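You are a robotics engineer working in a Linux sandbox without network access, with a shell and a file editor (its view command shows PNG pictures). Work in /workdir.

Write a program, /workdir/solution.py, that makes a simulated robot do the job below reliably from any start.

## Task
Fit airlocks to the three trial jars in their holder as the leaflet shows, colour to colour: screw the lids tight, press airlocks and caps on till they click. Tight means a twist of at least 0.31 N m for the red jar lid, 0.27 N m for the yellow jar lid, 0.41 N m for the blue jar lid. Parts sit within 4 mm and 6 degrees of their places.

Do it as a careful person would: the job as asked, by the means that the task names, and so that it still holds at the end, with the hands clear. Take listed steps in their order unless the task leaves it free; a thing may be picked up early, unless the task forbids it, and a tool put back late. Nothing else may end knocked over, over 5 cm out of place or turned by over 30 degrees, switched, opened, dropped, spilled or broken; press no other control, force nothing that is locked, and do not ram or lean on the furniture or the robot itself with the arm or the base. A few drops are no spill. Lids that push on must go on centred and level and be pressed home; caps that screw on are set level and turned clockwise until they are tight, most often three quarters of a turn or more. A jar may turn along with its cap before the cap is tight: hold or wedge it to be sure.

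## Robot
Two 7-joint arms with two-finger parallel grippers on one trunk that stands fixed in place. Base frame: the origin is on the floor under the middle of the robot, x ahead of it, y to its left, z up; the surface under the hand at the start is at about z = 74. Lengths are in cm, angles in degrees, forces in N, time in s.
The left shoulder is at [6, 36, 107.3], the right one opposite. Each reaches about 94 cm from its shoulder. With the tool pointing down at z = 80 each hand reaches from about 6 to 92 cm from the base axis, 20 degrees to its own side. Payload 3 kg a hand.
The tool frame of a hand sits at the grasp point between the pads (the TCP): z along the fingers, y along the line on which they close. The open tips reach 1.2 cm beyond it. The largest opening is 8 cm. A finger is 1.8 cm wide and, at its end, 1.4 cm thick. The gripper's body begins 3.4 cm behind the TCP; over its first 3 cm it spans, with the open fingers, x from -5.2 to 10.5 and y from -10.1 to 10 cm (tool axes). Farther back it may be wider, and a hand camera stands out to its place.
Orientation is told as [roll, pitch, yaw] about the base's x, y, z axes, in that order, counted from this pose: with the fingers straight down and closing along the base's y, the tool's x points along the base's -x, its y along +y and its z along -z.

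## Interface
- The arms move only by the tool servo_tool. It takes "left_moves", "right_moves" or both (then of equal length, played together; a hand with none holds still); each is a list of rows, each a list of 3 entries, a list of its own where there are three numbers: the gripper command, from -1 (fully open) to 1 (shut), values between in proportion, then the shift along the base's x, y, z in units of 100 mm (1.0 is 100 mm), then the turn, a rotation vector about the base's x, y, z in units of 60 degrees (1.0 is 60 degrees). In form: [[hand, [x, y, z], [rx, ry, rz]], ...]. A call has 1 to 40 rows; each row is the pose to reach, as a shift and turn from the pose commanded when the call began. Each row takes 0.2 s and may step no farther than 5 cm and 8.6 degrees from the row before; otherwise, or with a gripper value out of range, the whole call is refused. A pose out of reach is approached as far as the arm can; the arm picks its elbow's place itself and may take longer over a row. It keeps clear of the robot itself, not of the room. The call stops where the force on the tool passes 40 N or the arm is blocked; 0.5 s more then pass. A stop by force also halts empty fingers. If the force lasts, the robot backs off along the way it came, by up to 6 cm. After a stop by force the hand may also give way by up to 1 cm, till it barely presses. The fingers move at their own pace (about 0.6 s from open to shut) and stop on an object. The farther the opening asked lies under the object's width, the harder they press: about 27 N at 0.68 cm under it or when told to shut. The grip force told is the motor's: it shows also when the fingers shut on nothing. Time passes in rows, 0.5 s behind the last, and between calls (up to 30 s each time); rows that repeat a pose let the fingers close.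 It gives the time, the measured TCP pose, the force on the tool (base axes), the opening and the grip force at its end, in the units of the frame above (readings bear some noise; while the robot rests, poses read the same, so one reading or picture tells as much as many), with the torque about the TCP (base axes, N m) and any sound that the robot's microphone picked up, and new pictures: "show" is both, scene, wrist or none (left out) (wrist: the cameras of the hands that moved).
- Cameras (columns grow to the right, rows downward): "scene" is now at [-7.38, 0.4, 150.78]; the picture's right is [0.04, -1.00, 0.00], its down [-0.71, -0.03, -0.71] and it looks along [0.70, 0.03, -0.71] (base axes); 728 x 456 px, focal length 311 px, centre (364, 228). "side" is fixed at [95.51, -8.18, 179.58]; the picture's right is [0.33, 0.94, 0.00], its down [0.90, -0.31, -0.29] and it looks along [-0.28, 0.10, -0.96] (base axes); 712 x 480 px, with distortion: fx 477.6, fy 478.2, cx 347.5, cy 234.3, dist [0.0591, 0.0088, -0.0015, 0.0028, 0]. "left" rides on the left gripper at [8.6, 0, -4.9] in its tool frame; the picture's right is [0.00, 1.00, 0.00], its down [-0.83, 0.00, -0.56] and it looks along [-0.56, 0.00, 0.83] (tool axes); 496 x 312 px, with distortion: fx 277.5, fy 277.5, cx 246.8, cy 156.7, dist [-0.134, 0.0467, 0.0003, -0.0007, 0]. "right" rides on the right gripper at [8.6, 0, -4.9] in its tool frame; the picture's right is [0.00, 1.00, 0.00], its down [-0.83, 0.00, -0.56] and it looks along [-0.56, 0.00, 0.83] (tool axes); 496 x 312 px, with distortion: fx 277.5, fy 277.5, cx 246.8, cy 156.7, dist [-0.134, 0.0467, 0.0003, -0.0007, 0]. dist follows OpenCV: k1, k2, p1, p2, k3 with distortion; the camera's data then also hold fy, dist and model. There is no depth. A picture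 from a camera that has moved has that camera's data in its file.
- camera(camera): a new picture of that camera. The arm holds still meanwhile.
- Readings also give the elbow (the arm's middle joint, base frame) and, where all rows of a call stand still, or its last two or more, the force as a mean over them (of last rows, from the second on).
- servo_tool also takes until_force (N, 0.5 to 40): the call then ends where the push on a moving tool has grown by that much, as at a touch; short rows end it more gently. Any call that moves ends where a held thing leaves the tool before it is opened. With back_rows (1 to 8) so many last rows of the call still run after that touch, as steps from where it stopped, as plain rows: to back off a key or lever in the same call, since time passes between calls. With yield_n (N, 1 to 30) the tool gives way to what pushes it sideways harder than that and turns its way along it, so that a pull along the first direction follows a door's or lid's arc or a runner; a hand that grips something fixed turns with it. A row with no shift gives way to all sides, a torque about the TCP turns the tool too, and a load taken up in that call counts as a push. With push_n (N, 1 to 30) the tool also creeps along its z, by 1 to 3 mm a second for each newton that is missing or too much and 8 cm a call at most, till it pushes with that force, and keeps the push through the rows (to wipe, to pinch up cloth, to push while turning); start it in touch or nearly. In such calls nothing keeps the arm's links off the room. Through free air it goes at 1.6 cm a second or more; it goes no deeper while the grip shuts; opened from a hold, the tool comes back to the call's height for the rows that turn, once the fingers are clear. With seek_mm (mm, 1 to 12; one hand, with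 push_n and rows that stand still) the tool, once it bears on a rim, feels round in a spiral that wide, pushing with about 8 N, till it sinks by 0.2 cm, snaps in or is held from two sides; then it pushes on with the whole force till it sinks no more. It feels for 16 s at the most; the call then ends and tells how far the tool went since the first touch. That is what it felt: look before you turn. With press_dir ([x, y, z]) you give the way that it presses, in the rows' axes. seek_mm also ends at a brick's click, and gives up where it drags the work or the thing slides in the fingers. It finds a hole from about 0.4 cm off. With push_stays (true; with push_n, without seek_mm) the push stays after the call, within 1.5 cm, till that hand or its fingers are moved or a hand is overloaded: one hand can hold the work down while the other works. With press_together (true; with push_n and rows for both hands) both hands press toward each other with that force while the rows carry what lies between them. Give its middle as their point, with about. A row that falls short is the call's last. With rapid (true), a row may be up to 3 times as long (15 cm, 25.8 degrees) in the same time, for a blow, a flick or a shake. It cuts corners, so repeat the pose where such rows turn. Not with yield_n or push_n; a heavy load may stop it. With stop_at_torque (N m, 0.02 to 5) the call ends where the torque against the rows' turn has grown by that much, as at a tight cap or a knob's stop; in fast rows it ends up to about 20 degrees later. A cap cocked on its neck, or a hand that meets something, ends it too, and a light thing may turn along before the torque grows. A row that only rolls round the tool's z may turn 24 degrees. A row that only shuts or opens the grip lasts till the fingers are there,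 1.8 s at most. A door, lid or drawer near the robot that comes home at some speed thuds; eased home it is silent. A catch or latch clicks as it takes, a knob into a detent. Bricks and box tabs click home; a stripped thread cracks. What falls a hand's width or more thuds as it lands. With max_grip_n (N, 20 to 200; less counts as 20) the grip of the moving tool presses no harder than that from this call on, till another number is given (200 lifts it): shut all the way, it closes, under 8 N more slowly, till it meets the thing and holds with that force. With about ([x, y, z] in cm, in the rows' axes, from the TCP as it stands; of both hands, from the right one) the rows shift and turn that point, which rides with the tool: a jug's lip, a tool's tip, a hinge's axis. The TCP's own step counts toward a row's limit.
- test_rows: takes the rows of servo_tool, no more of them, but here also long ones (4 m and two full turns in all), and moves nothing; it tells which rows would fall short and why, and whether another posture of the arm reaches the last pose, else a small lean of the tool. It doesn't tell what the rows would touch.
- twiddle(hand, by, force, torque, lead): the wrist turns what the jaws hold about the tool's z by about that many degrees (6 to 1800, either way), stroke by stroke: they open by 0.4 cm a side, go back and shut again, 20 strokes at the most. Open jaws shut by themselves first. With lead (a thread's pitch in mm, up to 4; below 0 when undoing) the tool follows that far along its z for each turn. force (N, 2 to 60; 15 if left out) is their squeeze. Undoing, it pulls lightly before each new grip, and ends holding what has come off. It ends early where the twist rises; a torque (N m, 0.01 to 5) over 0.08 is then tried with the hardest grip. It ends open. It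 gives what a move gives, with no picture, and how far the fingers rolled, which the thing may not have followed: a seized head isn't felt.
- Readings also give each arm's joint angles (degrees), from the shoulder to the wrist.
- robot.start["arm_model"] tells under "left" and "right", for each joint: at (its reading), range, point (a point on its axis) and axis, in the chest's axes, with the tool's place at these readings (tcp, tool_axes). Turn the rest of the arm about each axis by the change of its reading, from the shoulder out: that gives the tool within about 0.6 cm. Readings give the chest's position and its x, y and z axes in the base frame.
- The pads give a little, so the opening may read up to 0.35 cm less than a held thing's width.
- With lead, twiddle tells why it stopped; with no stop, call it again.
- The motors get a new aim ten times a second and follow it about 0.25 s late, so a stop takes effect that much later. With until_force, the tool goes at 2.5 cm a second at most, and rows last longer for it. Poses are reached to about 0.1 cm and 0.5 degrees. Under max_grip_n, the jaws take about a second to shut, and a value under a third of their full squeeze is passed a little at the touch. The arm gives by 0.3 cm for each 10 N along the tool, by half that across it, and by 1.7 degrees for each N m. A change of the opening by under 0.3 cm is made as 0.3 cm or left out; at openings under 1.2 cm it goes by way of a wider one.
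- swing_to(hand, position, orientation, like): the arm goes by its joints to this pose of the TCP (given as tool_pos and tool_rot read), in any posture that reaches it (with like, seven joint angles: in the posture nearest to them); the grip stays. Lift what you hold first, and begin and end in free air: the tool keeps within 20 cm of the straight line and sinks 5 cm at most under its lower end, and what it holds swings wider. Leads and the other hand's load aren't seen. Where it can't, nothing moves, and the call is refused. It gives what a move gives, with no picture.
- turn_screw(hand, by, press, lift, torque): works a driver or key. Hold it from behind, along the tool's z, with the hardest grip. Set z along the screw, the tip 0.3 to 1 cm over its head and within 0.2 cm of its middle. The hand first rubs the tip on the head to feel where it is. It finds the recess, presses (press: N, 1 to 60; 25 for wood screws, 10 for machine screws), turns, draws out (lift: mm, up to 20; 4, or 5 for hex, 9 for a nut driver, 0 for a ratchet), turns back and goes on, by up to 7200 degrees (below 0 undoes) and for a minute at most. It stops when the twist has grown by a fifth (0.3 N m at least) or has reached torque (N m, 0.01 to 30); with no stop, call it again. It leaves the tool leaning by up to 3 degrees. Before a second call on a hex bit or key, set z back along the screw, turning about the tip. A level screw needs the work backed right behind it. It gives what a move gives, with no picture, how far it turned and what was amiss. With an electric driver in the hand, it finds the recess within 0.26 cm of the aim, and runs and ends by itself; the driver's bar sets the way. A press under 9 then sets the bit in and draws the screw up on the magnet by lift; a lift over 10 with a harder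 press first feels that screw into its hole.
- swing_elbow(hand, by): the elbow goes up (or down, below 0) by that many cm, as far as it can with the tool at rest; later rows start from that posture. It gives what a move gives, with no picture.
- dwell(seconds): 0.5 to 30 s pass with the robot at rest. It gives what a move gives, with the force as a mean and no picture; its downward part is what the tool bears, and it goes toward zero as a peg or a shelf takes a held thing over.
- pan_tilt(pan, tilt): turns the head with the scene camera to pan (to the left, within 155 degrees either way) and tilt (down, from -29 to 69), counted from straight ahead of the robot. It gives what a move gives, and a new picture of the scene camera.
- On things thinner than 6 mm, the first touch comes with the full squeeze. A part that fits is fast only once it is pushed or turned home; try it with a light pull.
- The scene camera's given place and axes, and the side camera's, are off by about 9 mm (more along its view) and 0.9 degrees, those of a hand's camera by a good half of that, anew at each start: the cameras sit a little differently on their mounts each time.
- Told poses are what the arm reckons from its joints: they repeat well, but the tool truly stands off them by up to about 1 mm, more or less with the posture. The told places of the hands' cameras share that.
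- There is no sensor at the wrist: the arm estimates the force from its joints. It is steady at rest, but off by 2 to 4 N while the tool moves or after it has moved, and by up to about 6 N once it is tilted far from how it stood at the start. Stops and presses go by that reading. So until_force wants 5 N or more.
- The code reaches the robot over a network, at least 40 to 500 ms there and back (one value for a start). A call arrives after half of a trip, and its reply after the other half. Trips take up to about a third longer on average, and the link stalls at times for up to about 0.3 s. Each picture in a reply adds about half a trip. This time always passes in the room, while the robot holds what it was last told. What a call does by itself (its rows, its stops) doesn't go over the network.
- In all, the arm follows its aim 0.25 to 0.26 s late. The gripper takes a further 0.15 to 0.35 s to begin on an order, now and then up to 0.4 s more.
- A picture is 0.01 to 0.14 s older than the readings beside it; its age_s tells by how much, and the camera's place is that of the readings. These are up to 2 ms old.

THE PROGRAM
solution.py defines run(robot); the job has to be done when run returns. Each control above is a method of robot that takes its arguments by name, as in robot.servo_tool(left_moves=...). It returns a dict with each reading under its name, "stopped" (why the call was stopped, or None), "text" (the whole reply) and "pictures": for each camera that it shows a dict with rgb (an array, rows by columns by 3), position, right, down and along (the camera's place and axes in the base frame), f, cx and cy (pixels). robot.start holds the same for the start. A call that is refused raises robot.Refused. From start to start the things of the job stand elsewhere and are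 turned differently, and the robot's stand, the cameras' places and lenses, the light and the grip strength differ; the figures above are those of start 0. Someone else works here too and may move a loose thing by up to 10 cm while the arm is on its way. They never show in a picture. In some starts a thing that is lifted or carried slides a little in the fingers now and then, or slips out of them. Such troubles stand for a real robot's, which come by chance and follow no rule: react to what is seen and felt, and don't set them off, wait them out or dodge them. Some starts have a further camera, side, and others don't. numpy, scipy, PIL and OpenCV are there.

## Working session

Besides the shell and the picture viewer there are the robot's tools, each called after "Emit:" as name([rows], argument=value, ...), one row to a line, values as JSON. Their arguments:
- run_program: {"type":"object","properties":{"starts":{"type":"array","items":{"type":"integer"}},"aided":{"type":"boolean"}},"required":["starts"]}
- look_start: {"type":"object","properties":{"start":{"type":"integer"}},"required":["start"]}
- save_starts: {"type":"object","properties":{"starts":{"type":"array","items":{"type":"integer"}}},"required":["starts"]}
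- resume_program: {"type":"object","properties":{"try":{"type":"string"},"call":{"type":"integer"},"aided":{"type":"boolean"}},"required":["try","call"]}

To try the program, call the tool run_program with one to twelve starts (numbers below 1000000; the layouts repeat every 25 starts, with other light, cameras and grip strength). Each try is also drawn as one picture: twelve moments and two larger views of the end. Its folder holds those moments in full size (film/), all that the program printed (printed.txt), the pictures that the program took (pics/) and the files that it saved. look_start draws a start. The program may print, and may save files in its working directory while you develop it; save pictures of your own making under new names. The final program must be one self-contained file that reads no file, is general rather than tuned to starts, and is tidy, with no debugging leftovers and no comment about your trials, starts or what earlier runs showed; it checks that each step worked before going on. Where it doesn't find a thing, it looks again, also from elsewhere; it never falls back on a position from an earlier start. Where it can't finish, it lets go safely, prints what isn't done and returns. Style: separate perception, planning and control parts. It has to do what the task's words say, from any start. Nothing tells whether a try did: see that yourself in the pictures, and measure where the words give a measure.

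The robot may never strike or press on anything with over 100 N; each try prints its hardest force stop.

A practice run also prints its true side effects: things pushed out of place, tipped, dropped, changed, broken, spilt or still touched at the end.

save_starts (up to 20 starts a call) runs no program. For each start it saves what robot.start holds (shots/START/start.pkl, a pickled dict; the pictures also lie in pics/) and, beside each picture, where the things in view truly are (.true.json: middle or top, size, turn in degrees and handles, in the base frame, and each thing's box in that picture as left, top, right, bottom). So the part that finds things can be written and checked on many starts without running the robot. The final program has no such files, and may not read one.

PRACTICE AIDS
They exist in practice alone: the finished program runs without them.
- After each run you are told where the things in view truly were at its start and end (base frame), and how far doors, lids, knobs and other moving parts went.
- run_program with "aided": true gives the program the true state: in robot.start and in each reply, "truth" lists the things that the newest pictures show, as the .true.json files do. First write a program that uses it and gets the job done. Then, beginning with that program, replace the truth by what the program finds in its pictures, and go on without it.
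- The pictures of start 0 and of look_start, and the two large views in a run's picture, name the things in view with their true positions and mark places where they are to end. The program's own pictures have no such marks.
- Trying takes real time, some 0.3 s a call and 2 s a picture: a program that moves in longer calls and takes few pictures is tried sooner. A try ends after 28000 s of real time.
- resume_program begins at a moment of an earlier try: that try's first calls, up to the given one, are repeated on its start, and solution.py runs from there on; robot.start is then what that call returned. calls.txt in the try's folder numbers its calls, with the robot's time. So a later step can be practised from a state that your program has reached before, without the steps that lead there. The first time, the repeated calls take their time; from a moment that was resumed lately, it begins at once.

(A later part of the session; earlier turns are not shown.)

```bash
cd /workdir; cat src/6_plan.py
```

```text
# ======================================================================== planning: grasps

SIDES = {"left": 1, "right": -1}
PARKING = {side: np.array([36.0, 56.0 * sign, 108.0]) for side, sign in SIDES.items()}
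HOVER = 2.5  # how far over a rim a part is held to be lined up
SPOTS = {(x, sign * y): cost for sign in (-1, 1) for x, y, cost in (  # to put parts aside, in the holder's frame
    (-1, 27, 0), (8, 27, 0), (-1, 22, 0.1), (8, 21, 0.2), (-15, 28, 0.4), (-15, 19, 0.4), (-16, 9, 0.8), (-17, 37, 1))}


@dataclass(eq=False)
class Grasp:
    """The tool's pose in the frame of a part."""
    offset: np.ndarray
    rot: np.ndarray
    width: float
    cost: float = 0.0
    spread: float = 0.0  # how much wider the jaws have to be to get round the part


def across(kind, height, slant, side=-1, short=0.0, cost=0.0):
    """Jaws across a part, the tool slanted from its axis, the camera toward its top (1) or its foot (-1)."""
    z = -turn(Y, slant) @ UP
    return Grasp(height * UP + short * X, np.column_stack([np.cross(side * Y, z), side * Y, z]), 2 * kind.widest, cost)


def lengthwise(height, short, width, skew, lean, side, cost):
    """Jaws on the two ends of a part, turned from its axis by the skew and leaning about their closing line."""
    axes = turn(X, skew) @ turn(UP, lean) @ np.column_stack([np.cross(side * UP, -X), side * UP, -X])
    return Grasp(height * UP + short * X, axes, width, cost)


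def skewed(grasp, degrees):
    """A grasp with the jaws turned about the tool's z; as they close, they turn the part square."""
    a = np.radians(abs(degrees))
    return replace(grasp, rot=grasp.rot @ turn(UP, degrees), cost=grasp.cost + a * 2.5,
                   spread=grasp.width * (1 / np.cos(a) - 1) + 1.8 * np.tan(a))


def clear_of(kind, grasps):
    body = Part.at(kind, "white", np.zeros(3), UP)
    return [grasp for grasp in grasps if body.distance(PALM_POINTS @ grasp.rot.T + grasp.offset).min() > 0.3]


def slants(most, step):
    return [(slant, side) for slant in np.arange(0, most + 1, step) for side in (-1, 1) if slant or side < 0]


@cache
def fitting_grasps(kind):
    """The ways to hold a part from which it can be fitted; the hand's camera has to see what matters."""
    if kind is JAR:
        found = [across(kind, t, slant, side, 0, slant / 200 + 0.15 * (side > 0) + abs(t - 2.3) / 5)
                 for t in (2.3, 2.8) for slant, side in slants(90, 15)]
    elif kind is AIRLOCK:
        found = [across(kind, t, slant, side, short, abs(slant - 30) / 100 + abs(t - 2.4) / 10 + short / 3)
                 for t in (2.4, 1.0) for slant, side in slants(90, 10) for short in (0, 0.6) if side < 0]
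    elif kind is FLOAT:
        found = [across(kind, t, slant, side, short, slant / 200 + 0.1 * (side > 0) + abs(t - 1.7) / 5 + short / 4)
                 for t in (1.7, 1.2) for slant, side in slants(90, 10) for short in (0, 0.4, 0.7) if slant or not short]
    else:
        found = [across(kind, 1.4 - kind.half, 0)]
    return clear_of(kind, found)


@cache
def moving_grasps(kind):
    """The ways to hold a part that do for getting it out of a tight place."""
    if kind in (LID, CAP):
        return [across(kind, 1.4 - kind.half + slant / 100, slant, side, short, slant / 60 + short / 2)
                for slant, side in slants(40, 10) for short in (0, 0.4)]
    heights = {JAR: (2.3, 0, -2.3, -4.2), AIRLOCK: (3.3, 1.5, -0.8), FLOAT: (1.5, 0.8, 0, -0.8, -1.5)}[kind]
    found = [across(kind, t, slant, side, short, abs(t) / kind.half / 3 + short / 3)
             for t in heights for slant, side in slants(150, 10) for short in (0.3, 0.7)]
    leans = list(product(range(-50, 51, 10), (-1, 1)))
    if kind is AIRLOCK:
        found += [replace(across(kind, -3.4, slant, side, 0.3, 1.0), width=0.9)
                  for slant, side in slants(170, 10) if slant > 60]
        found += [skewed(grasp, degrees) for grasp in found if grasp.offset[0] < 0.5 for degrees in (-25, 25)]
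        found += [lengthwise(0.85, 1.8, 6.1, skew, 0, side, 1.0) for skew in (-8, 0, 8) for side in (-1, 1)]
        found += [replace(lengthwise(0.85, 1.6, 6.1, skew, lean, side, 1.3), spread=0.7)
                  for skew in (-15, 15) for lean, side in leans]
        found += [lengthwise(1.1, 0.5, 6.5, skew, lean, side, 0.8) for skew in (-30, 30) for lean, side in leans]
    if kind is FLOAT:
        found += [lengthwise(0, short, 3.3 + abs(skew) / 35, skew, 0, side, 0.3 + abs(skew) / 40)
                  for short in (0.35, 0.75) for skew in (-20, 0, 20) for side in (-1, 1)]
    return clear_of(kind, found)


@dataclass
class Stance:
    """A pose of the tool at a part, the way back from it, and the arm and the posture that reach it."""
    grasp: Grasp
    position: np.ndarray
    rot: np.ndarray
    back: np.ndarray
    cost: float
    opening: float = 0.0
    side: str = None
    joints: np.ndarray = None


def stack(stances, *names):
    return (np.array([getattr(stance, name) for stance in stances]) for name in names)


def with_room(room, stances):
    """Those stances that the open hand can come down to, each with its opening and the cost of tight room."""
    positions, rots, backs = stack(stances, "position", "rot", "back")
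    widths = np.array([stance.grasp.width + stance.grasp.spread for stance in stances])
    openings, worth = widths.copy(), np.full(len(stances), -np.inf)
    for gap, loss in ((0.35, 0.45), (0.8, 0.0)):
        opening = np.minimum(widths + 2 * gap, 8.0)
        free = np.where(np.isfinite(worth) | (gap < 0.5), np.inf, 0)
        for share, lift in ((0, 0), (0.5, 0), (1, 0), (1, 4), (1, 9)):
            k = np.nonzero(free > 0.03)[0]
            if len(k):
                at = positions[k] + share * backs[k] + lift * UP
                free[k] = np.minimum(free[k], room.hand_room(at, rots[k], opening[k]))
        better = (free > 0.03) & (free - loss > worth)
        openings[better], worth[better] = opening[better], free[better] - loss
    return [replace(stance, opening=opening, cost=stance.cost + 0.4 * (1.5 - free) ** 2)
            for stance, opening, free in zip(stances, openings, worth) if np.isfinite(free)]


def within_reach(side, kinematics, room, stances):
    """Those stances that an arm reaches, each with its posture and the cost of its strain."""
    positions, rots, backs = stack(stances, "position", "rot", "back")
    joints, strain = kinematics.solve(positions, rots)
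    before, reached = kinematics.track(joints, positions + backs, rots, 10, False)
    links = np.minimum(room.link_room(kinematics, joints), room.link_room(kinematics, before))
    margin = np.minimum(kinematics.margin(joints), kinematics.margin(before))
    apart = np.linalg.norm((positions - PARKING[side] * [1, -1, 1])[:, :2], axis=1) > 33
    cramped = ramp(kinematics.links(before)[:, 2, 0], 28, 18)  # the wrist comes near the trunk
    rises = kinematics.track(before, positions + backs + 10 * UP, rots, 6, False)[1]
    costs = strain + 0.1 * (3 - links) + cramped + 0.7 * ~rises
    costs = np.where(reached & apart & (links > 0.5) & (margin > 4), costs, np.inf)
    return [replace(stance, side=side, joints=q, cost=stance.cost + cost)
            for stance, q, cost in zip(stances, joints, costs) if np.isfinite(cost)]


def best_stance(arms, room, stances, further=lambda stance: 0.0, slack=0.5):
    """A cheap stance that one of the arms can take, counting the cost of what follows from it."""
    stances, best = sorted(stances, key=lambda stance: stance.cost), None
    for first in range(0, len(stances), 200):
        if best and stances[first].cost + slack > best.cost:
            break
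        roomy = with_room(room, stances[first:first + 200])
        roomy = [stance for stance in roomy if not best or stance.cost < best.cost]
        reached = [stance for arm in arms.items() for stance in within_reach(*arm, room, roomy)] if roomy else []
        for stance in sorted(reached, key=lambda stance: stance.cost):
            if best and stance.cost + slack / 2 > best.cost:
                break
            stance.cost += further(stance)
            if stance.cost < (best.cost if best else np.inf):
                best = stance
    return best


def spun(part, step):
    """The part's axes rolled about its axis, from where x is as steep as it can be."""
    lead = UP if abs(part.axis[2]) < 0.999 else X
    x = unit(lead - part.axis * (part.axis @ lead))
    return np.column_stack([x, np.cross(part.axis, x), part.axis]) @ turn(UP, np.arange(0, 360, step))


def from_above(part, grasps, cost=0.0):
    """The stances at a part that rests on the bench. Jaws that close level are preferred."""
    frames, found = spun(part, 15 if abs(part.axis[2]) > 0.95 else 7.5), []
    for grasp in grasps:
        positions, rots = part.centre + frames @ grasp.offset, frames @ grasp.rot
        lowest = placed(corners(*PALM[0]), positions, rots)[..., 2].min(1)
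        found += [Stance(grasp, positions[k], rots[k], -4.5 * rots[k, :, 2], cost + grasp.cost + 3 * rots[k, 2, 1] ** 2)
                  for k in np.nonzero((rots[:, 2, 2] < -0.45) & (lowest > TABLE + 0.25))[0]]
    return found


def at_seat(seat, grasp):
    """The stances that hold a part at its seat. A float is let go as deep in its cup as the fingers allow."""
    frames, rise = spun(seat, 7.5), 0.0
    positions, rots = seat.centre + frames @ grasp.offset, frames @ grasp.rot
    if seat.kind is FLOAT:
        rim = seat.centre[2] + TOUCH[FLOAT] - FLOAT.half
        rise = max(0.0, rim + 0.35 - placed(finger_points(grasp.width), positions, rots)[..., 2].min())
    return [Stance(grasp, position + rise * UP, rot, (TOUCH[seat.kind] - rise + HOVER) * UP, 0.3 * rise)
            for position, rot in zip(positions, rots) if rise < 3.7]


def set_down(bench, part, grasp):
    """The stances that hold a part just over a free spot, standing or with its top toward the robot."""
    kind, found = part.kind, []
    room = Room(bench, [other for other in bench.parts if other is not part])
    axes = [(UP, 0.0)] * (kind is not AIRLOCK)
    if kind.half > kind.widest:
        axes += [(turn(UP, heading) @ -bench.holder.rot[:, 0], 0.2 + abs(heading) / 150)
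                 for heading in range(-135, 181, 45)]
    for (spot, spot_cost), (axis, axis_cost) in product(SPOTS.items(), axes):
        centre = bench.holder.world(np.r_[spot, 0])
        centre[2] = bench.floors(centre)[0] + kind.reach_down(axis[2]) + 0.4
        there = Part.at(kind, part.colour, centre, axis)
        free = room.distance(there.hull()[None], 8)[0]
        if free > 2.5:
            found += from_above(there, [grasp], spot_cost + axis_cost + ramp(free, 8, 2.5))
    return found


def plan_taking(arms, room, part, grasps, releases):
    """The best stance to take a part with a grasp from which one of its releases can be reached."""
    @cache
    def cost_of_release(grasp, side):
        stance = best_stance({side: arms[side]}, room, releases(grasp))
        return stance.cost if stance else np.inf

    return best_stance(arms, room, from_above(part, grasps), lambda stance: cost_of_release(stance.grasp, stance.side))


def walled_in(arms, bench, part):
    """Whether the stacks will leave no way to take a part by the time its turn comes."""
    kinds = list(SEATS)
    room = Room(bench, [bench.seat(kind, colour) for kind in kinds[:kinds.index(part.kind) + 1] for colour in COLOURS])
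    grasps = fitting_grasps(CAP) if part.kind is CAP else moving_grasps(part.kind)
    return best_stance(arms, room, from_above(part, grasps), slack=np.inf) is None


def viewing_pose(target, rot, distance):
    return target - rot @ (LENS + distance * SIGHT)


def plan_look(arms, room, target, heading, lean, distance):
    """A stance from which a hand's camera looks at a point, about with a heading, a lean and from a distance."""
    stances, open_hand = [], Grasp(np.zeros(3), np.eye(3), 8.0)
    for aside, more, scale in product(range(-40, 41, 20), (-15, 0, 15), (1, 1.25, 1.5)):
        rot = tool_axes(heading + aside, lean + more)
        position = viewing_pose(target, rot, distance * scale)
        sight = target - np.outer(np.arange(4, distance * scale), rot @ SIGHT)
        cost = abs(aside) / 80 + abs(more) / 100 + scale + 2 * (room.gap(sight[None], 1)[0] < 0.7)
        if room.gap(placed(PALM_POINTS, position[None], rot[None]), 2)[0] > 1.5:
            stances.append(Stance(open_hand, position, rot, np.zeros(3), cost))
    return best_stance(arms, room, stances)


# ======================================================================== planning: ways

def raised(kinematics, pose, heights):
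    """Postures with the tool straight over a pose (position, rot, joints), at each height or as near as it gets."""
    position, rot, joints = pose
    above = position + np.outer(np.maximum(heights - position[2], 0), UP)
    q, reached = kinematics.track(np.tile(joints, (len(above), 1)), above, rot, 15, False)
    reached &= kinematics.margin(q) > min(3, kinematics.margin(joints))
    return q[np.maximum.accumulate(np.arange(len(q)) * reached)]


def swings(kinematics, first, last, count):
    """The postures that split a swing so that the tool keeps near the straight line."""
    q = np.linspace(first, last, count + 1)
    positions, rots = kinematics.forward(q)[:2]
    return kinematics.track(q, np.linspace(positions[0], positions[-1], count + 1), rots, 8 * (count > 1), False)[0]


def swing_room(kinematics, room, stops, points):
    """How much room the arm and the points that ride on its tool have in the swings from stop to stop."""
    least = np.inf
    for first, last in pairwise(stops):
        q = np.linspace(first, last, 6 + int(np.abs(last - first).sum() * 5))
        positions, rots = kinematics.forward(q)[:2]
        off = np.linalg.norm(np.cross(positions - positions[0], unit(positions[-1] - positions[0] + 1e-6)), axis=1)
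        if off.max() > 15 or positions[[0, -1], 2].min() - positions[:, 2].min() > 4:
            return -np.inf
        least = min(least, room.gap(placed(points, positions, rots), 3).min(), room.link_room(kinematics, q).min())
    return least


def plan_way(kinematics, room, start, end, points):
    """The postures of a way that rises from one pose, swings across and ends over another; and its room."""
    heights = np.arange(TABLE + 8, TABLE + 45, 4)
    ends, best = list(zip(raised(kinematics, start, heights), raised(kinematics, end, heights))), (None, -np.inf)
    for count, (first, last) in product((1, 2, 4), ends):
        stops = swings(kinematics, first, last, count)
        free = swing_room(kinematics, room, stops, points)
        if free > best[1] + 0.2:
            best = stops, free
        if free > 2.5:
            return stops, free
    return best
```

```bash
cd /workdir; cat src/7_control.py src/8_cell.py
```

```text
# ======================================================================== control: one arm

class Mishap(Exception):
    """A step did not go as planned; the message tells what was seen or felt."""


class Lost(Mishap):
    """A part isn't where it was; it is likely to lie near the given place."""

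    def __init__(self, message, place):
        super().__init__(message)
        self.place = place


class Link:
    """The robot's controls, its latest readings and whether it has heard a click."""

    def __init__(self, robot):
        self.robot, self.reading, self.clicked = robot, robot.start, False

    def call(self, control, **arguments):
        try:
            reply = getattr(self.robot, control)(**arguments)
        except self.robot.Refused as refusal:
            raise Mishap(f"{control} was refused: {refusal}") from None
        self.reading = {**self.reading, **reply}
        self.clicked |= any(sound in str(reply.get("heard")) for sound in ("click", "snap"))
        return reply


def paced(length):
    """The shares of a way, so many full rows long, at which its rows end. They shorten toward the end."""
    shares, left = [], length
    while left > 0.33:
        left -= min(1, 0.18 + 0.45 * left)
        shares.append(1 - left / length)
    return shares + [1.0]


class Arm:
    """Moves one hand. Every move is reckoned from the measured pose."""

    def __init__(self, link, side):
        self.link, self.side = link, side
        self.kinematics = Kinematics(link.robot.start, side)
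        self.camera = Camera()
        self.command = -1.0
        self.held = None  # the part between the fingers, in the tool's frame
        self.width = 0.0  # of that part, as the jaws found it
        self.source = None  # the stance at which it was taken

    def read(self, name):
        return np.array(self.link.reading[f"{self.side}_{name}"], float)

    @property
    def position(self):
        return self.read("tool_pos")

    @property
    def rot(self):
        return Rot.from_euler("xyz", self.read("tool_rot"), degrees=True).as_matrix() @ TOOL_DOWN

    @property
    def joints(self):
        return np.radians(self.read("joint angles"))

    @property
    def opening(self):
        return float(self.read("grip_width"))

    @property
    def load(self):
        """The held part, where it is now."""
        return self.held.in_world(self.position, self.rot)

    @property
    def points(self):
        """Points on the outside of the hand and of what it holds, in the tool's frame."""
        return np.vstack([PALM_POINTS, finger_points(self.opening)] + ([self.held.hull()] if self.held else []))

    @property
    def grasp(self):
        axes = frame_along(self.held.axis)
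        return Grasp(-self.held.centre @ axes, axes.T, self.width)

    def play(self, shifts, spins, **options):
        rows = [[self.command, (shift / 10).tolist(), (spin / 60).tolist()] for shift, spin in zip(shifts, spins)]
        reply = self.link.call("servo_tool", **{f"{self.side}_moves": rows}, **options)
        self.check_load()
        return reply

    def check_load(self):
        if self.held and self.opening < min(self.width - 1.5, self.width / 2):
            part, self.held = self.held, None
            raise Lost(f"the {part} slipped out of the {self.side} hand", self.position)

    def move(self, position, rot=None, **options):
        """Goes along a straight line through free air."""
        shift = position - self.position
        spin = np.zeros(3) if rot is None else Rot.from_matrix(rot @ self.rot.T).as_rotvec(degrees=True)
        shares = paced(max(np.linalg.norm(shift) / 4.5, np.linalg.norm(spin) / 8))
        reply = self.play(np.outer(shares, shift), np.outer(shares, spin), **options)
        if np.linalg.norm(self.position - position) > 1.5 or "force" in str(reply["stopped"]):
            raise Mishap(f"the {self.side} hand fell short: {reply['stopped']}")

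    def feel(self, position, force, step=0.5):
        """Creeps toward a point till the push has grown by a force; gives how far it stopped short."""
        shift = position - self.position
        shares = np.linspace(0, 1, int(np.clip(np.linalg.norm(shift) / step, 0, 39)) + 2)[1:]
        reply = self.play(np.outer(shares, shift), np.outer(shares, np.zeros(3)), until_force=force)
        short = position - self.position
        if not reply["stopped"] and np.linalg.norm(short) > 0.25:  # it still pushes, if with less than that force
            self.play(-short[None], np.zeros((1, 3)))
        return float(np.linalg.norm(short))

    def roll(self, degrees, **options):
        """Turns the tool about its own z."""
        shares = np.linspace(0, 1, int(abs(degrees) / 20) + 2)[1:]
        self.play(np.outer(shares, np.zeros(3)), np.outer(shares, degrees * self.rot[:, 2]), **options)

    def swing(self, joints, splits=3):
        """Goes to a posture by the joints; where that is refused, by halves, and the shortest ways by rows."""
        (position,), (rot,) = self.kinematics.forward(joints)[:2]
        with warnings.catch_warnings(action="ignore"):
            orientation = Rot.from_matrix(rot @ TOOL_DOWN).as_euler("xyz", degrees=True)
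        try:
            reply = self.link.call("swing_to", hand=self.side, position=position.tolist(),
                                   orientation=orientation.tolist(), like=np.degrees(joints).tolist())
        except Mishap:
            if not splits:
                return self.move(position, rot)
            self.swing((self.joints + joints) / 2, splits - 1)
            return self.swing(joints, splits - 1)
        self.check_load()
        if np.linalg.norm(self.position - position) > 2:
            raise Mishap(f"the {self.side} arm's swing fell short: {reply['stopped']}")

    def hold_still(self, **options):
        return self.play(np.zeros((1, 3)), np.zeros((1, 3)), **options)

    def open(self, opening=8.0):
        self.held = None
        if abs(self.command - (1 - opening / 4)) > 0.01:
            self.command = float(1 - opening / 4)
            self.hold_still()

    def shut(self, width):
        """Closes the jaws, which are to stop on something of about that width."""
        self.command = 1.0
        stopped = self.hold_still()["stopped"]
        self.width = self.opening
        if stopped or not -0.65 < self.width - width < 0.45:
            raise Mishap(f"the {self.side} jaws stopped at {self.width:.2f} cm instead of {width:.2f} cm")

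    def look(self):
        picture = self.hold_still(show="wrist")["pictures"][self.side]
        return View(picture, self.camera, (self.position, self.rot), self.opening)


# ======================================================================== control: getting about and looking

# Views of the right hand, mirrored for the left: target in the holder's frame, heading, lean, distance.
OVERVIEW = (((0, 0, 1.8), -60, -10, 29), ((0, 0, 1.8), 0, -15, 30), ((15, -6, -2), 0, 3, 35),
            ((0, 0, 1.8), 70, 10, 31), ((0, 0, 1.8), 150, -25, 31), ((14, -30, -2), 170, -28, 34),
            ((18, -24, -2), 65, 8, 35), ((20, -27, -2), 0, 0, 36), ((-3, -28, -2), 0, -10, 36))


class Cell:
    """The two arms at the bench."""

    def __init__(self, robot):
        self.link = Link(robot)
        self.arms = {side: Arm(self.link, side) for side in SIDES}
        self.models = {side: arm.kinematics for side, arm in self.arms.items()}
        self.head = Camera()
        self.bench = None

    def room(self, but=None):
        return Room(self.bench, [part for part in self.bench.parts if part is not but]) if self.bench else UnseenRoom()

    def travel(self, arm, position, rot, joints=None):
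        """Rises, swings across and comes down to a pose."""
        if joints is None:
            (joints,), (strain,) = arm.kinematics.solve(position, rot)
            if np.isinf(strain):
                raise Mishap(f"the {arm.side} hand can't reach {position.round()}")
        near = np.linalg.norm(position - arm.position) < 2.5 and np.abs(joints - arm.joints).max() < 0.3
        if not near:
            stops, free = plan_way(arm.kinematics, self.room(), (arm.position, arm.rot, arm.joints),
                                   (position, rot, joints), arm.points)
            if free < 0.5:
                raise Mishap(f"no clear way for the {arm.side} hand to {position.round()}")
            rise = arm.kinematics.forward(stops[0])[0][0, 2] - arm.position[2]
            if rise > 0.7:
                arm.move(arm.position + rise * UP)
            for stop in stops[1:]:
                arm.swing(stop)
        if near or np.linalg.norm(position - arm.position) > 0.3:
            arm.move(position, rot)

    def park(self, arm):
        if np.linalg.norm(arm.position - PARKING[arm.side]) > 3:
            self.travel(arm, PARKING[arm.side], tool_axes(0))

    def alone(self, side):
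        """An arm, once the other one is out of its way."""
        for other in self.arms.values():
            if other.side != side:
                self.park(other)
        return self.arms[side]

    def stand_by(self, stance):
        """Takes the stance's arm to where its way in begins."""
        arm = self.alone(stance.side)
        self.travel(arm, stance.position + stance.back, stance.rot, stance.joints)
        return arm

    def spot_holder(self):
        """The holder, roughly, from the head's camera."""
        for arm in self.arms.values():
            self.park(arm)
        for pan, tilt in ((0, 45), (0, 36), (20, 42), (-20, 42)):
            view = View(self.link.call("pan_tilt", pan=pan, tilt=tilt)["pictures"]["scene"], self.head)
            holder = find_fixture([view], "wood", HOLDER_SIZE, TABLE + MAT_SIZE[2] + HOLDER_SIZE[2] / 2,
                                  grid(np.arange(35, 95), np.arange(-45, 45)), upright_rots(-90, 90, 10), 8)
            if holder and holder.rating > LIKELY:
                return holder
        raise Mishap("the holder isn't to be seen")

    def overview(self, holder, aside):
        """Pictures of the whole bench from both hands, their headings turned aside by some degrees."""
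        views = []
        for side, sign in SIDES.items():
            arm = self.alone(side)
            arm.open()
            for target, heading, lean, distance in OVERVIEW:
                rot = holder.rot @ tool_axes(aside - sign * heading, lean)
                with suppress(Mishap):
                    self.travel(arm, viewing_pose(holder.world(np.multiply(target, [1, -sign, 1])), rot, distance), rot)
                    views.append(arm.look())
        return views

    def look_round(self, target, headings=(0, 90, 180, 270), lean=-8, distance=27):
        """Yields pictures of a spot from several sides, with the hand that is nearer to it as far as that will do."""
        arms = sorted(self.arms.values(), key=lambda arm: np.linalg.norm(arm.position - target))
        for heading in headings:
            stances = (plan_look({arm.side: arm.kinematics}, self.room(), target, heading, lean, distance)
                       for arm in arms)
            stance = next(filter(None, stances), None)
            if stance:
                with suppress(Mishap):
                    arm = self.stand_by(stance)
                    arm.open()
                    yield arm.look()

    def survey(self, aside=0):
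        """Finds the fixtures and checks the stacks; forgets the loose parts. Gives the pictures."""
        holder = self.bench.holder if self.bench and not aside else self.spot_holder()
        views = self.overview(holder, aside)
        if len(views) < len(OVERVIEW):
            raise Mishap("too few pictures of the bench could be taken")
        if self.bench:
            self.bench.loose = []
            follow_holder(self.bench, holder, views)
            for colour in COLOURS:
                review_stack(self.bench, colour, views)
        else:
            calibrate(holder, views)
            self.bench = find_fixtures(views, holder) if holder.rating > SURE else None
        if not self.bench:
            raise Mishap("the holder, the mat, the rack and the leaflet weren't all made out")
        return views
```

```bash
cd /workdir; cat src/9_job.py
```

```text
# ======================================================================== control: handling the parts

ENTERED = {JAR: 0.7, LID: 0.85, AIRLOCK: 0.8, FLOAT: 0.5, CAP: 0.6}  # a part this near its seat has passed the rim
TAPS = np.vstack([np.zeros(3), circles([(0, 0.24)], 6)[[0, 3, 1, 4, 2, 5]]])
STROKE = 290  # of the wrist; two of them take a lid down its thread


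def look_at_loose(bench, part, view, trust=0.0):
    """Updates a loose part from a close view; tells whether it lies about as it was thought to."""
    view = unconfused(bench, part, view)
    if view.shows(part.hull()).mean() < 0.35:
        return True
    seen = see_resting(part, view)
    shift = np.linalg.norm(seen.centre - part.centre)
    if seen.rating < (SURE + 0.1 * (shift > 2.5) if shift > 1.5 else part.kind.likely * (1 - trust * (shift < 0.4))):
        bench.loose.remove(part)
        bench.ghosts.append(part)
        raise Lost(f"the {part} isn't where it was", part.centre)
    seen = closed_end_up(seen, view)
    same = shift < 0.7 and angle_between(seen.axis, part.axis) < 12
    part.centre, part.rot, part.upright = seen.centre, shortest_turn(part.axis, seen.axis) @ part.rot, seen.upright
    return same


def look_closer(cell, part):
    """Makes sure of a float, and looks along it till it is clear which end is which."""
    for view in cell.look_round(part.centre, bearing(part.axis) + np.array([0, 180]), 15, 14):
        look_at_loose(cell.bench, part, view)
        if part.upright > 0.4:
            return


def squared(held):
    """A part as the jaws leave it: if they close on its sides, it lies midway and flat between them."""
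    if abs(held.axis[1]) > 0.6:
        return held
    spin = shortest_turn(held.axis, unit(held.axis * [1, 0, 1]))
    return replace(held, centre=spin @ held.centre * [1, 0, 1], rot=spin @ held.rot)


def take(cell, part, stance):
    """Grips a part and gives the arm; None where a closer look calls for another plan."""
    cell.arms[stance.side].open(stance.opening)
    arm = cell.stand_by(stance)
    position, rot = part.local(stance.position), part.rot.T @ stance.rot
    if not look_at_loose(cell.bench, part, arm.look(), trust=0.2):
        return None
    position, rot = part.world(position), part.rot @ rot
    if cell.room(part).gap((arm.points @ rot.T + position)[None], 1)[0] < -0.15:
        return None
    stance = replace(stance, position=position, rot=rot, back=rot @ stance.rot.T @ stance.back)
    arm.move(stance.position + 0.6 * stance.back, stance.rot)
    cell.bench.loose.remove(part)
    try:
        if arm.feel(stance.position, 10) > 0.45:
            raise Mishap(f"the hand met something on its way to the {part}")
        arm.shut(stance.grasp.width)
    except Mishap as mishap:
        let_go(arm, stance)
        raise Lost(str(mishap), part.centre) from None
    arm.held, arm.source = squared(part.in_tool(arm.position, arm.rot)), stance
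    return arm


def look_at_held(arm):
    view = arm.look()
    arm.held = see_held(arm.held, view)
    if arm.held.upright < 0.3:  # the hand's shadow makes this view the less telling one
        arm.held = closed_end_up(arm.held, view.from_tool())
    return view


def let_go(arm, stance):
    arm.open(stance.opening)
    arm.move(arm.position + stance.back)


def put_aside(cell, arm):
    """Sets the held part down on a free spot, else where it came from."""
    if arm.position[2] < TABLE + 22:
        arm.move(arm.position + 3 * UP)
    look_at_held(arm)
    places = set_down(cell.bench, arm.held, arm.grasp)
    stance = best_stance({arm.side: arm.kinematics}, cell.room(), places) or arm.source
    cell.travel(arm, stance.position + 2.5 * UP, stance.rot, stance.joints)
    arm.feel(stance.position - 0.9 * UP, 6, 0.2)
    part = arm.load
    let_go(arm, stance)
    cell.bench.loose.append(cell.bench.settled(part))


def look_at_stack(cell, colour, view):
    if not follow_base(cell.bench, colour, view):
        raise Mishap(f"the {colour} stack isn't as it was left")


def wound_back(arm, stance):
    """The same stance with the wrist turned back as far as it goes, ready to screw a lid on."""
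    joints = np.r_[stance.joints[:6], arm.kinematics.wound]
    spin = arm.kinematics.forward(joints)[1][0] @ stance.rot.T
    spin = shortest_turn(spin @ UP, UP) @ spin
    middle = stance.position + stance.rot @ arm.held.centre
    return replace(stance, position=middle + spin @ (stance.position - middle), rot=spin @ stance.rot, joints=joints)


def line_up(cell, arm, colour):
    """Brings the held part over its seat, by pictures that show both.

    Gives the stance that seats it, and how far over that stance it would meet a rim.
    """
    kind, stance = arm.held.kind, None
    for _ in range(5):
        if not stance:
            places = at_seat(cell.bench.seat(kind, colour), arm.grasp)
            stance = best_stance({arm.side: arm.kinematics}, cell.room(), places)
            if not stance:
                raise Mishap(f"the {arm.held} can't be fitted as it is held")
            stance = wound_back(arm, stance) if kind is LID else stance
            cell.stand_by(stance)
            rise = (stance.position + stance.rot @ arm.held.centre - cell.bench.seat(kind, colour).centre)[2]
        look_at_stack(cell, colour, look_at_held(arm).without([arm.load.hull(0.1)]))
        tilt = angle_between(arm.load.axis, UP)
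        rot = shortest_turn(arm.load.axis, UP) @ arm.rot
        position = cell.bench.seat(kind, colour).centre + rise * UP - rot @ arm.held.centre
        if tilt > 7 or np.linalg.norm(position - stance.position) > 1.0:
            stance = None
            continue
        settled = tilt < 2.5 and np.linalg.norm((position - arm.position)[:2]) < 0.3
        stance = replace(stance, position=position, rot=rot)
        if settled:
            return stance, TOUCH[kind] - rise
        arm.move(position + stance.back - UP, rot)
    raise Mishap(f"the {arm.held} can't be lined up with its seat")


def lower_in(cell, arm, colour):
    """Lowers the held part into its seat, tapping round about where it meets a rim. Gives the stance."""
    kind = arm.held.kind
    if np.linalg.norm(arm.load.centre - cell.bench.seat(kind, colour).centre) < ENTERED[kind]:
        return arm.source
    arm.move(arm.position + 3 * UP)
    for spread in (1, 1.9):
        stance, touch = line_up(cell, arm, colour)
        for tap in TAPS[int(spread > 1):] * spread:
            arm.move(stance.position + tap + (touch + 0.45) * UP, stance.rot)
            arm.feel(stance.position + tap - (kind is not FLOAT) * 0.3 * UP, 7, 0.3)
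            if arm.position[2] - stance.position[2] < ENTERED[kind]:
                return stance
            arm.move(np.r_[arm.position[:2], stance.position[2] + touch + 0.45])
        arm.move(stance.position + stance.back)
    raise Mishap(f"the {arm.held} doesn't go into its seat")


def screw_down(arm, seat):
    """Turns the held lid down its thread in two strokes, with a new grip wherever the old one won't do."""
    centred = replace(arm.held, centre=0.45 * UP)
    for _ in range(2):
        back = np.degrees(abs(arm.joints[6] - arm.kinematics.wound))
        if back > 18 or np.linalg.norm(arm.held.centre[:2]) > 0.35:
            arm.open(7.4)
            arm.roll(-back)
            arm.move(seat.centre + 0.8 * UP)
            arm.shut(2 * LID.widest)
            arm.held = centred
        arm.roll(STROKE, push_n=9)


def press_home(cell, arm, part):
    """Presses on a part's top with the fingertips till it clicks, or bears the full push at its place."""
    tips = replace(across(part.kind, part.kind.half + 1.2, 0), width=2.0)
    stance = best_stance({arm.side: arm.kinematics}, cell.room(), at_seat(part, tips))
    if not stance:
        raise Mishap(f"the {part} can't be pressed home")
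    arm.open(tips.width)
    cell.travel(arm, stance.position + 2.5 * UP, stance.rot, stance.joints)
    for force, step in ((8, 0.3), (22, 0.08), (30, 0.08)):
        if not cell.link.clicked:
            short = arm.feel(stance.position - 2 * UP, force, step)
    arm.move(stance.position + 3 * UP)
    if not cell.link.clicked and abs(short - 2) > 0.2:
        raise Lost(f"the {part} doesn't click", part.centre)


def check_fitted(cell, arm, colour):
    """Looks whether a stack's top part sits as it should; from above, where a first picture leaves a doubt."""
    part = cell.bench.stacks[colour][-1]
    for view in chain([arm.look()], cell.look_round(part.centre, (0, 120, 240), -10, 17)):
        if see_fitted(part, [view]).seen:
            return look_at_stack(cell, colour, view)
    cell.bench.stacks[colour].pop()
    raise Lost(f"the {part} isn't seen in its place", part.centre)


def fit_held(cell, arm, colour):
    """Fits the held part to a stack."""
    kind, cell.link.clicked = arm.held.kind, False
    stance = lower_in(cell, arm, colour)
    seat = cell.bench.seat(kind, colour)
    if kind in (AIRLOCK, CAP) and not cell.link.clicked:
        arm.feel(arm.position - 1.6 * UP, 22, 0.08)
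        if not cell.link.clicked and not see_fitted(seat, [arm.look()]).seen:
            raise Mishap(f"the {seat} sits askew")
    try:
        if kind is LID:
            screw_down(arm, seat)
    finally:
        let_go(arm, stance)
    if kind in (AIRLOCK, CAP) and not cell.link.clicked:
        press_home(cell, arm, seat)
    cell.bench.stacks[colour].append(seat)
    check_fitted(cell, arm, colour)


def twist_tight(upper, lower, lid, ahead):
    """Turns a lid in small steps against the hand that holds its jar, till both feel enough twist."""
    def turned(degrees):
        return turn(UP, degrees) @ ahead @ tool_axes(180, 18)

    def twist():
        return (upper.read("moment")[2] - lower.read("moment")[2]) / 2

    position, need = lid.centre + 0.5 * UP, TIGHT[lid.colour]
    for _ in range(16):
        upper.move(position + 1.5 * UP, turned(20))
        if upper.feel(position, 10) > 0.4:
            raise Mishap(f"the hand met something on its way to the {lid}")
        upper.shut(2 * LID.widest)
        idle, felt = twist(), [0.0] * 6
        for degrees in range(15, -26, -5):
            upper.move(position, turned(degrees))
            felt.append(twist() - idle)
            if np.mean(felt[-2:]) > need + 0.15 or np.mean(felt[-6:]) > need + 0.05:
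                return
        upper.open(7.4)
    raise Mishap(f"the {lid} doesn't get tight")


def tighten(cell, colour):
    """Tightens a lid with the hand on its side of the robot while the other one holds the jar."""
    lid, ahead = cell.bench.stacks[colour][-1], cell.bench.holder.rot
    upper, lower = sorted(cell.arms.values(), key=lambda arm: -SIDES[arm.side] * lid.centre[1])
    if lower.position[2] > lid.centre[2] + 3:
        cell.park(lower)
    for arm in (upper, lower):
        arm.open(7.4)
    cell.travel(upper, lid.centre + 6.5 * UP, turn(UP, 20) @ ahead @ tool_axes(180, 18))
    look_at_stack(cell, colour, upper.look())
    before, grip = (lid.centre + ahead @ offset for offset in ([-10, 0, 0.5], [-0.7, 0, -2.5]))
    cell.travel(lower, before, ahead @ tool_axes(0, 90) @ HALF_ROLL)
    lower.move(grip - 4.5 * ahead[:, 0])
    try:
        if lower.feel(grip, 10) > 0.4:
            raise Mishap(f"the hand met something on its way to the {colour} jar")
        lower.shut(2 * JAR.widest)
        twist_tight(upper, lower, lid, ahead)
    finally:
        for arm in (upper, lower):
            arm.open(7.4)
        upper.move(upper.position + 6 * UP)
        lower.move(before)
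    look_at_stack(cell, colour, upper.look())


# ======================================================================== the job

STEPS = (JAR, LID, "tighten", AIRLOCK, FLOAT, CAP)
PATIENCE = 5  # mishaps that one step of one stack may have


class Job:
    """Takes the three stacks through the leaflet's steps, all of them through one step before the next."""

    def __init__(self, robot):
        self.cell = Cell(robot)
        self.tight = set()  # lids
        self.mishaps = Counter()
        self.surveys = 0
        self.in_reach = set()  # parts that the stacks won't wall in

    @property
    def bench(self):
        return self.cell.bench

    def step_of(self, colour):
        stack = self.bench.stacks[colour] if self.bench else []
        return len(stack) + any(part in self.tight for part in stack)

    def open_steps(self):
        """The next step of each stack that is neither finished nor given up."""
        steps = {colour: self.step_of(colour) for colour in COLOURS}
        return {colour: step for colour, step in steps.items()
                if step < len(STEPS) and self.mishaps[colour, step] < PATIENCE}

    def missing(self):
        """The (kind, colour)s that are neither fitted nor known to lie somewhere."""
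        kit = Counter((kind, "white" if kind is FLOAT else colour) for kind in SEATS for colour in COLOURS)
        return list((kit - Counter((part.kind, part.colour) for part in self.bench.parts)).elements())

    def find(self, views, area):
        """Looks for the missing parts in some pictures; tells whether none is missing any more."""
        for part in find_parts(self.bench, views, self.missing(), area):
            if part.kind is FLOAT and (abs(part.axis[2]) < 0.8 or part.rating < 0.7):
                with suppress(Lost):
                    look_closer(self.cell, part)
        return not self.missing()

    def survey(self):
        """Looks at the whole bench, each time from somewhat other places, and farther afield for what is missing."""
        self.surveys += 1
        views = self.cell.survey(aside=(0, 14, -14)[(self.surveys - 1) % 3])
        area = self.bench.holder.world(grid(np.arange(-34, 38, 0.6), np.arange(-66, 66, 0.6), [0]))[:, :2]
        if not self.find(views, area):
            for spot in self.bench.holder.world(grid((-18, 16), (40, 12, -12, -40), [-2])):
                views += self.cell.look_round(spot, (0, 120, 240))
            self.find(views, area)

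    def search_near(self, point):
        """Looks for the missing parts round a point, and then everywhere."""
        views, steps = list(self.cell.look_round(np.r_[point[:2], TABLE + 4], distance=30)), np.arange(-16, 16, 0.6)
        for colour in COLOURS:
            if np.linalg.norm((self.bench.seat(JAR, colour).centre - point)[:2]) < 6:
                review_stack(self.bench, colour, views)
        if len(views) < 2 or not self.find(views, point[:2] + grid(steps, steps)):
            self.survey()

    def plan_move(self, parts):
        """The first of the parts that can be taken and put aside, and the stance for it."""
        for part in parts:
            stance = plan_taking(self.cell.models, self.cell.room(part), part, moving_grasps(part.kind),
                                 partial(set_down, self.bench, part))
            if stance:
                return part, stance, None
        return None

    def plan_fit(self, parts, colours):
        """The first of the parts that can be taken and fitted, the stance for it, and the stack that it goes to."""
        for part in parts:
            seats = {c: self.bench.seat(part.kind, c) for c in colours if part.colour in (c, "white")}
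            colour = min(seats, key=lambda c: np.linalg.norm(seats[c].centre - part.centre))
            stance = plan_taking(self.cell.models, self.cell.room(part), part, fitting_grasps(part.kind),
                                 partial(at_seat, seats[colour]))
            if stance:
                return part, stance, colour
        return None

    def endangered(self):
        """The parts on the bench that the growing stacks would wall in."""
        parts = [part for part in self.bench.loose if part.centre[2] < TABLE + 8 and part not in self.in_reach]
        self.in_reach.update(part for part in parts if not walled_in(self.cell.models, self.bench, part))
        return [part for part in parts if part not in self.in_reach]

    def plan(self, kind, colours):
        """What to take next, the stance for it, and the stack that it goes to (None: it is put aside)."""
        due = [part for part in self.bench.loose if part.kind is kind and part.colour in (*colours, "white")]
        due.sort(key=lambda part: (part.centre[2] < TABLE + 8, abs(part.axis[2]) > 0.95, -round(part.centre[2])))
        endangered = self.endangered()
        urgent = [part for part in due if part in endangered]
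        neighbours = [other for other in self.bench.loose if other not in due
                      and any(np.linalg.norm(other.centre - part.centre) < 11 for part in due)]
        return (self.plan_move(part for part in endangered if part not in due)
                or self.plan_fit(urgent, colours) or self.plan_move(urgent)
                or self.plan_fit(due, colours) or self.plan_move(due + neighbours))

    def carry(self, kind, colours):
        """Moves one part, to its stack or aside."""
        plan = self.plan(kind, colours)
        if not plan:
            raise Mishap(f"no {kind.name} for the {' or '.join(colours)} stack is found and in reach")
        part, stance, colour = plan
        self.working_on = [colour] if colour else colours
        self.in_reach.discard(part)
        arm = take(self.cell, part, stance)
        if arm and colour:
            stance.grasp.cost += 0.4  # so that another one is tried if this one fails
            fit_held(self.cell, arm, colour)
            stance.grasp.cost -= 0.4
            return
        if arm:
            put_aside(self.cell, arm)
        self.count_mishap(0.2)

    def count_mishap(self, weight=1.0):
        for colour in self.working_on:
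            self.mishaps[colour, self.step_of(colour)] += weight

    def free_hands(self):
        """Puts down what the hands hold, and opens them."""
        for arm in self.cell.arms.values():
            with suppress(Mishap):
                if arm.held:
                    put_aside(self.cell, arm)
            with suppress(Mishap):
                if arm.held:
                    arm.feel(np.r_[arm.position[:2], TABLE], 10)
                arm.open()

    def work(self):
        search = self.survey
        while steps := self.open_steps():
            first = min(steps.values())
            colours = self.working_on = [colour for colour, step in steps.items() if step == first]
            try:
                if search:
                    search()
                    search = None
                elif STEPS[first] == "tighten":
                    self.working_on = colours[:1]
                    tighten(self.cell, colours[0])
                    self.tight.add(self.bench.stacks[colours[0]][-1])
                else:
                    self.carry(STEPS[first], colours)
            except Mishap as mishap:
                print(mishap)
                lost = isinstance(mishap, Lost)
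                self.count_mishap(0.5 if lost else 1.0)
                self.free_hands()
                search = partial(self.search_near, mishap.place) if lost else self.survey

    def finish(self):
        self.free_hands()
        for arm in self.cell.arms.values():
            with suppress(Mishap):
                self.cell.park(arm)
        for colour in COLOURS:
            left = [getattr(step, "name", "lid's tightening") for step in STEPS[self.step_of(colour):]]
            print(f"{colour} stack:", f"not done: {', '.join(left)}" if left else "done")


def run(robot):
    job = Job(robot)
    try:
        job.work()
    finally:
        job.finish()
```

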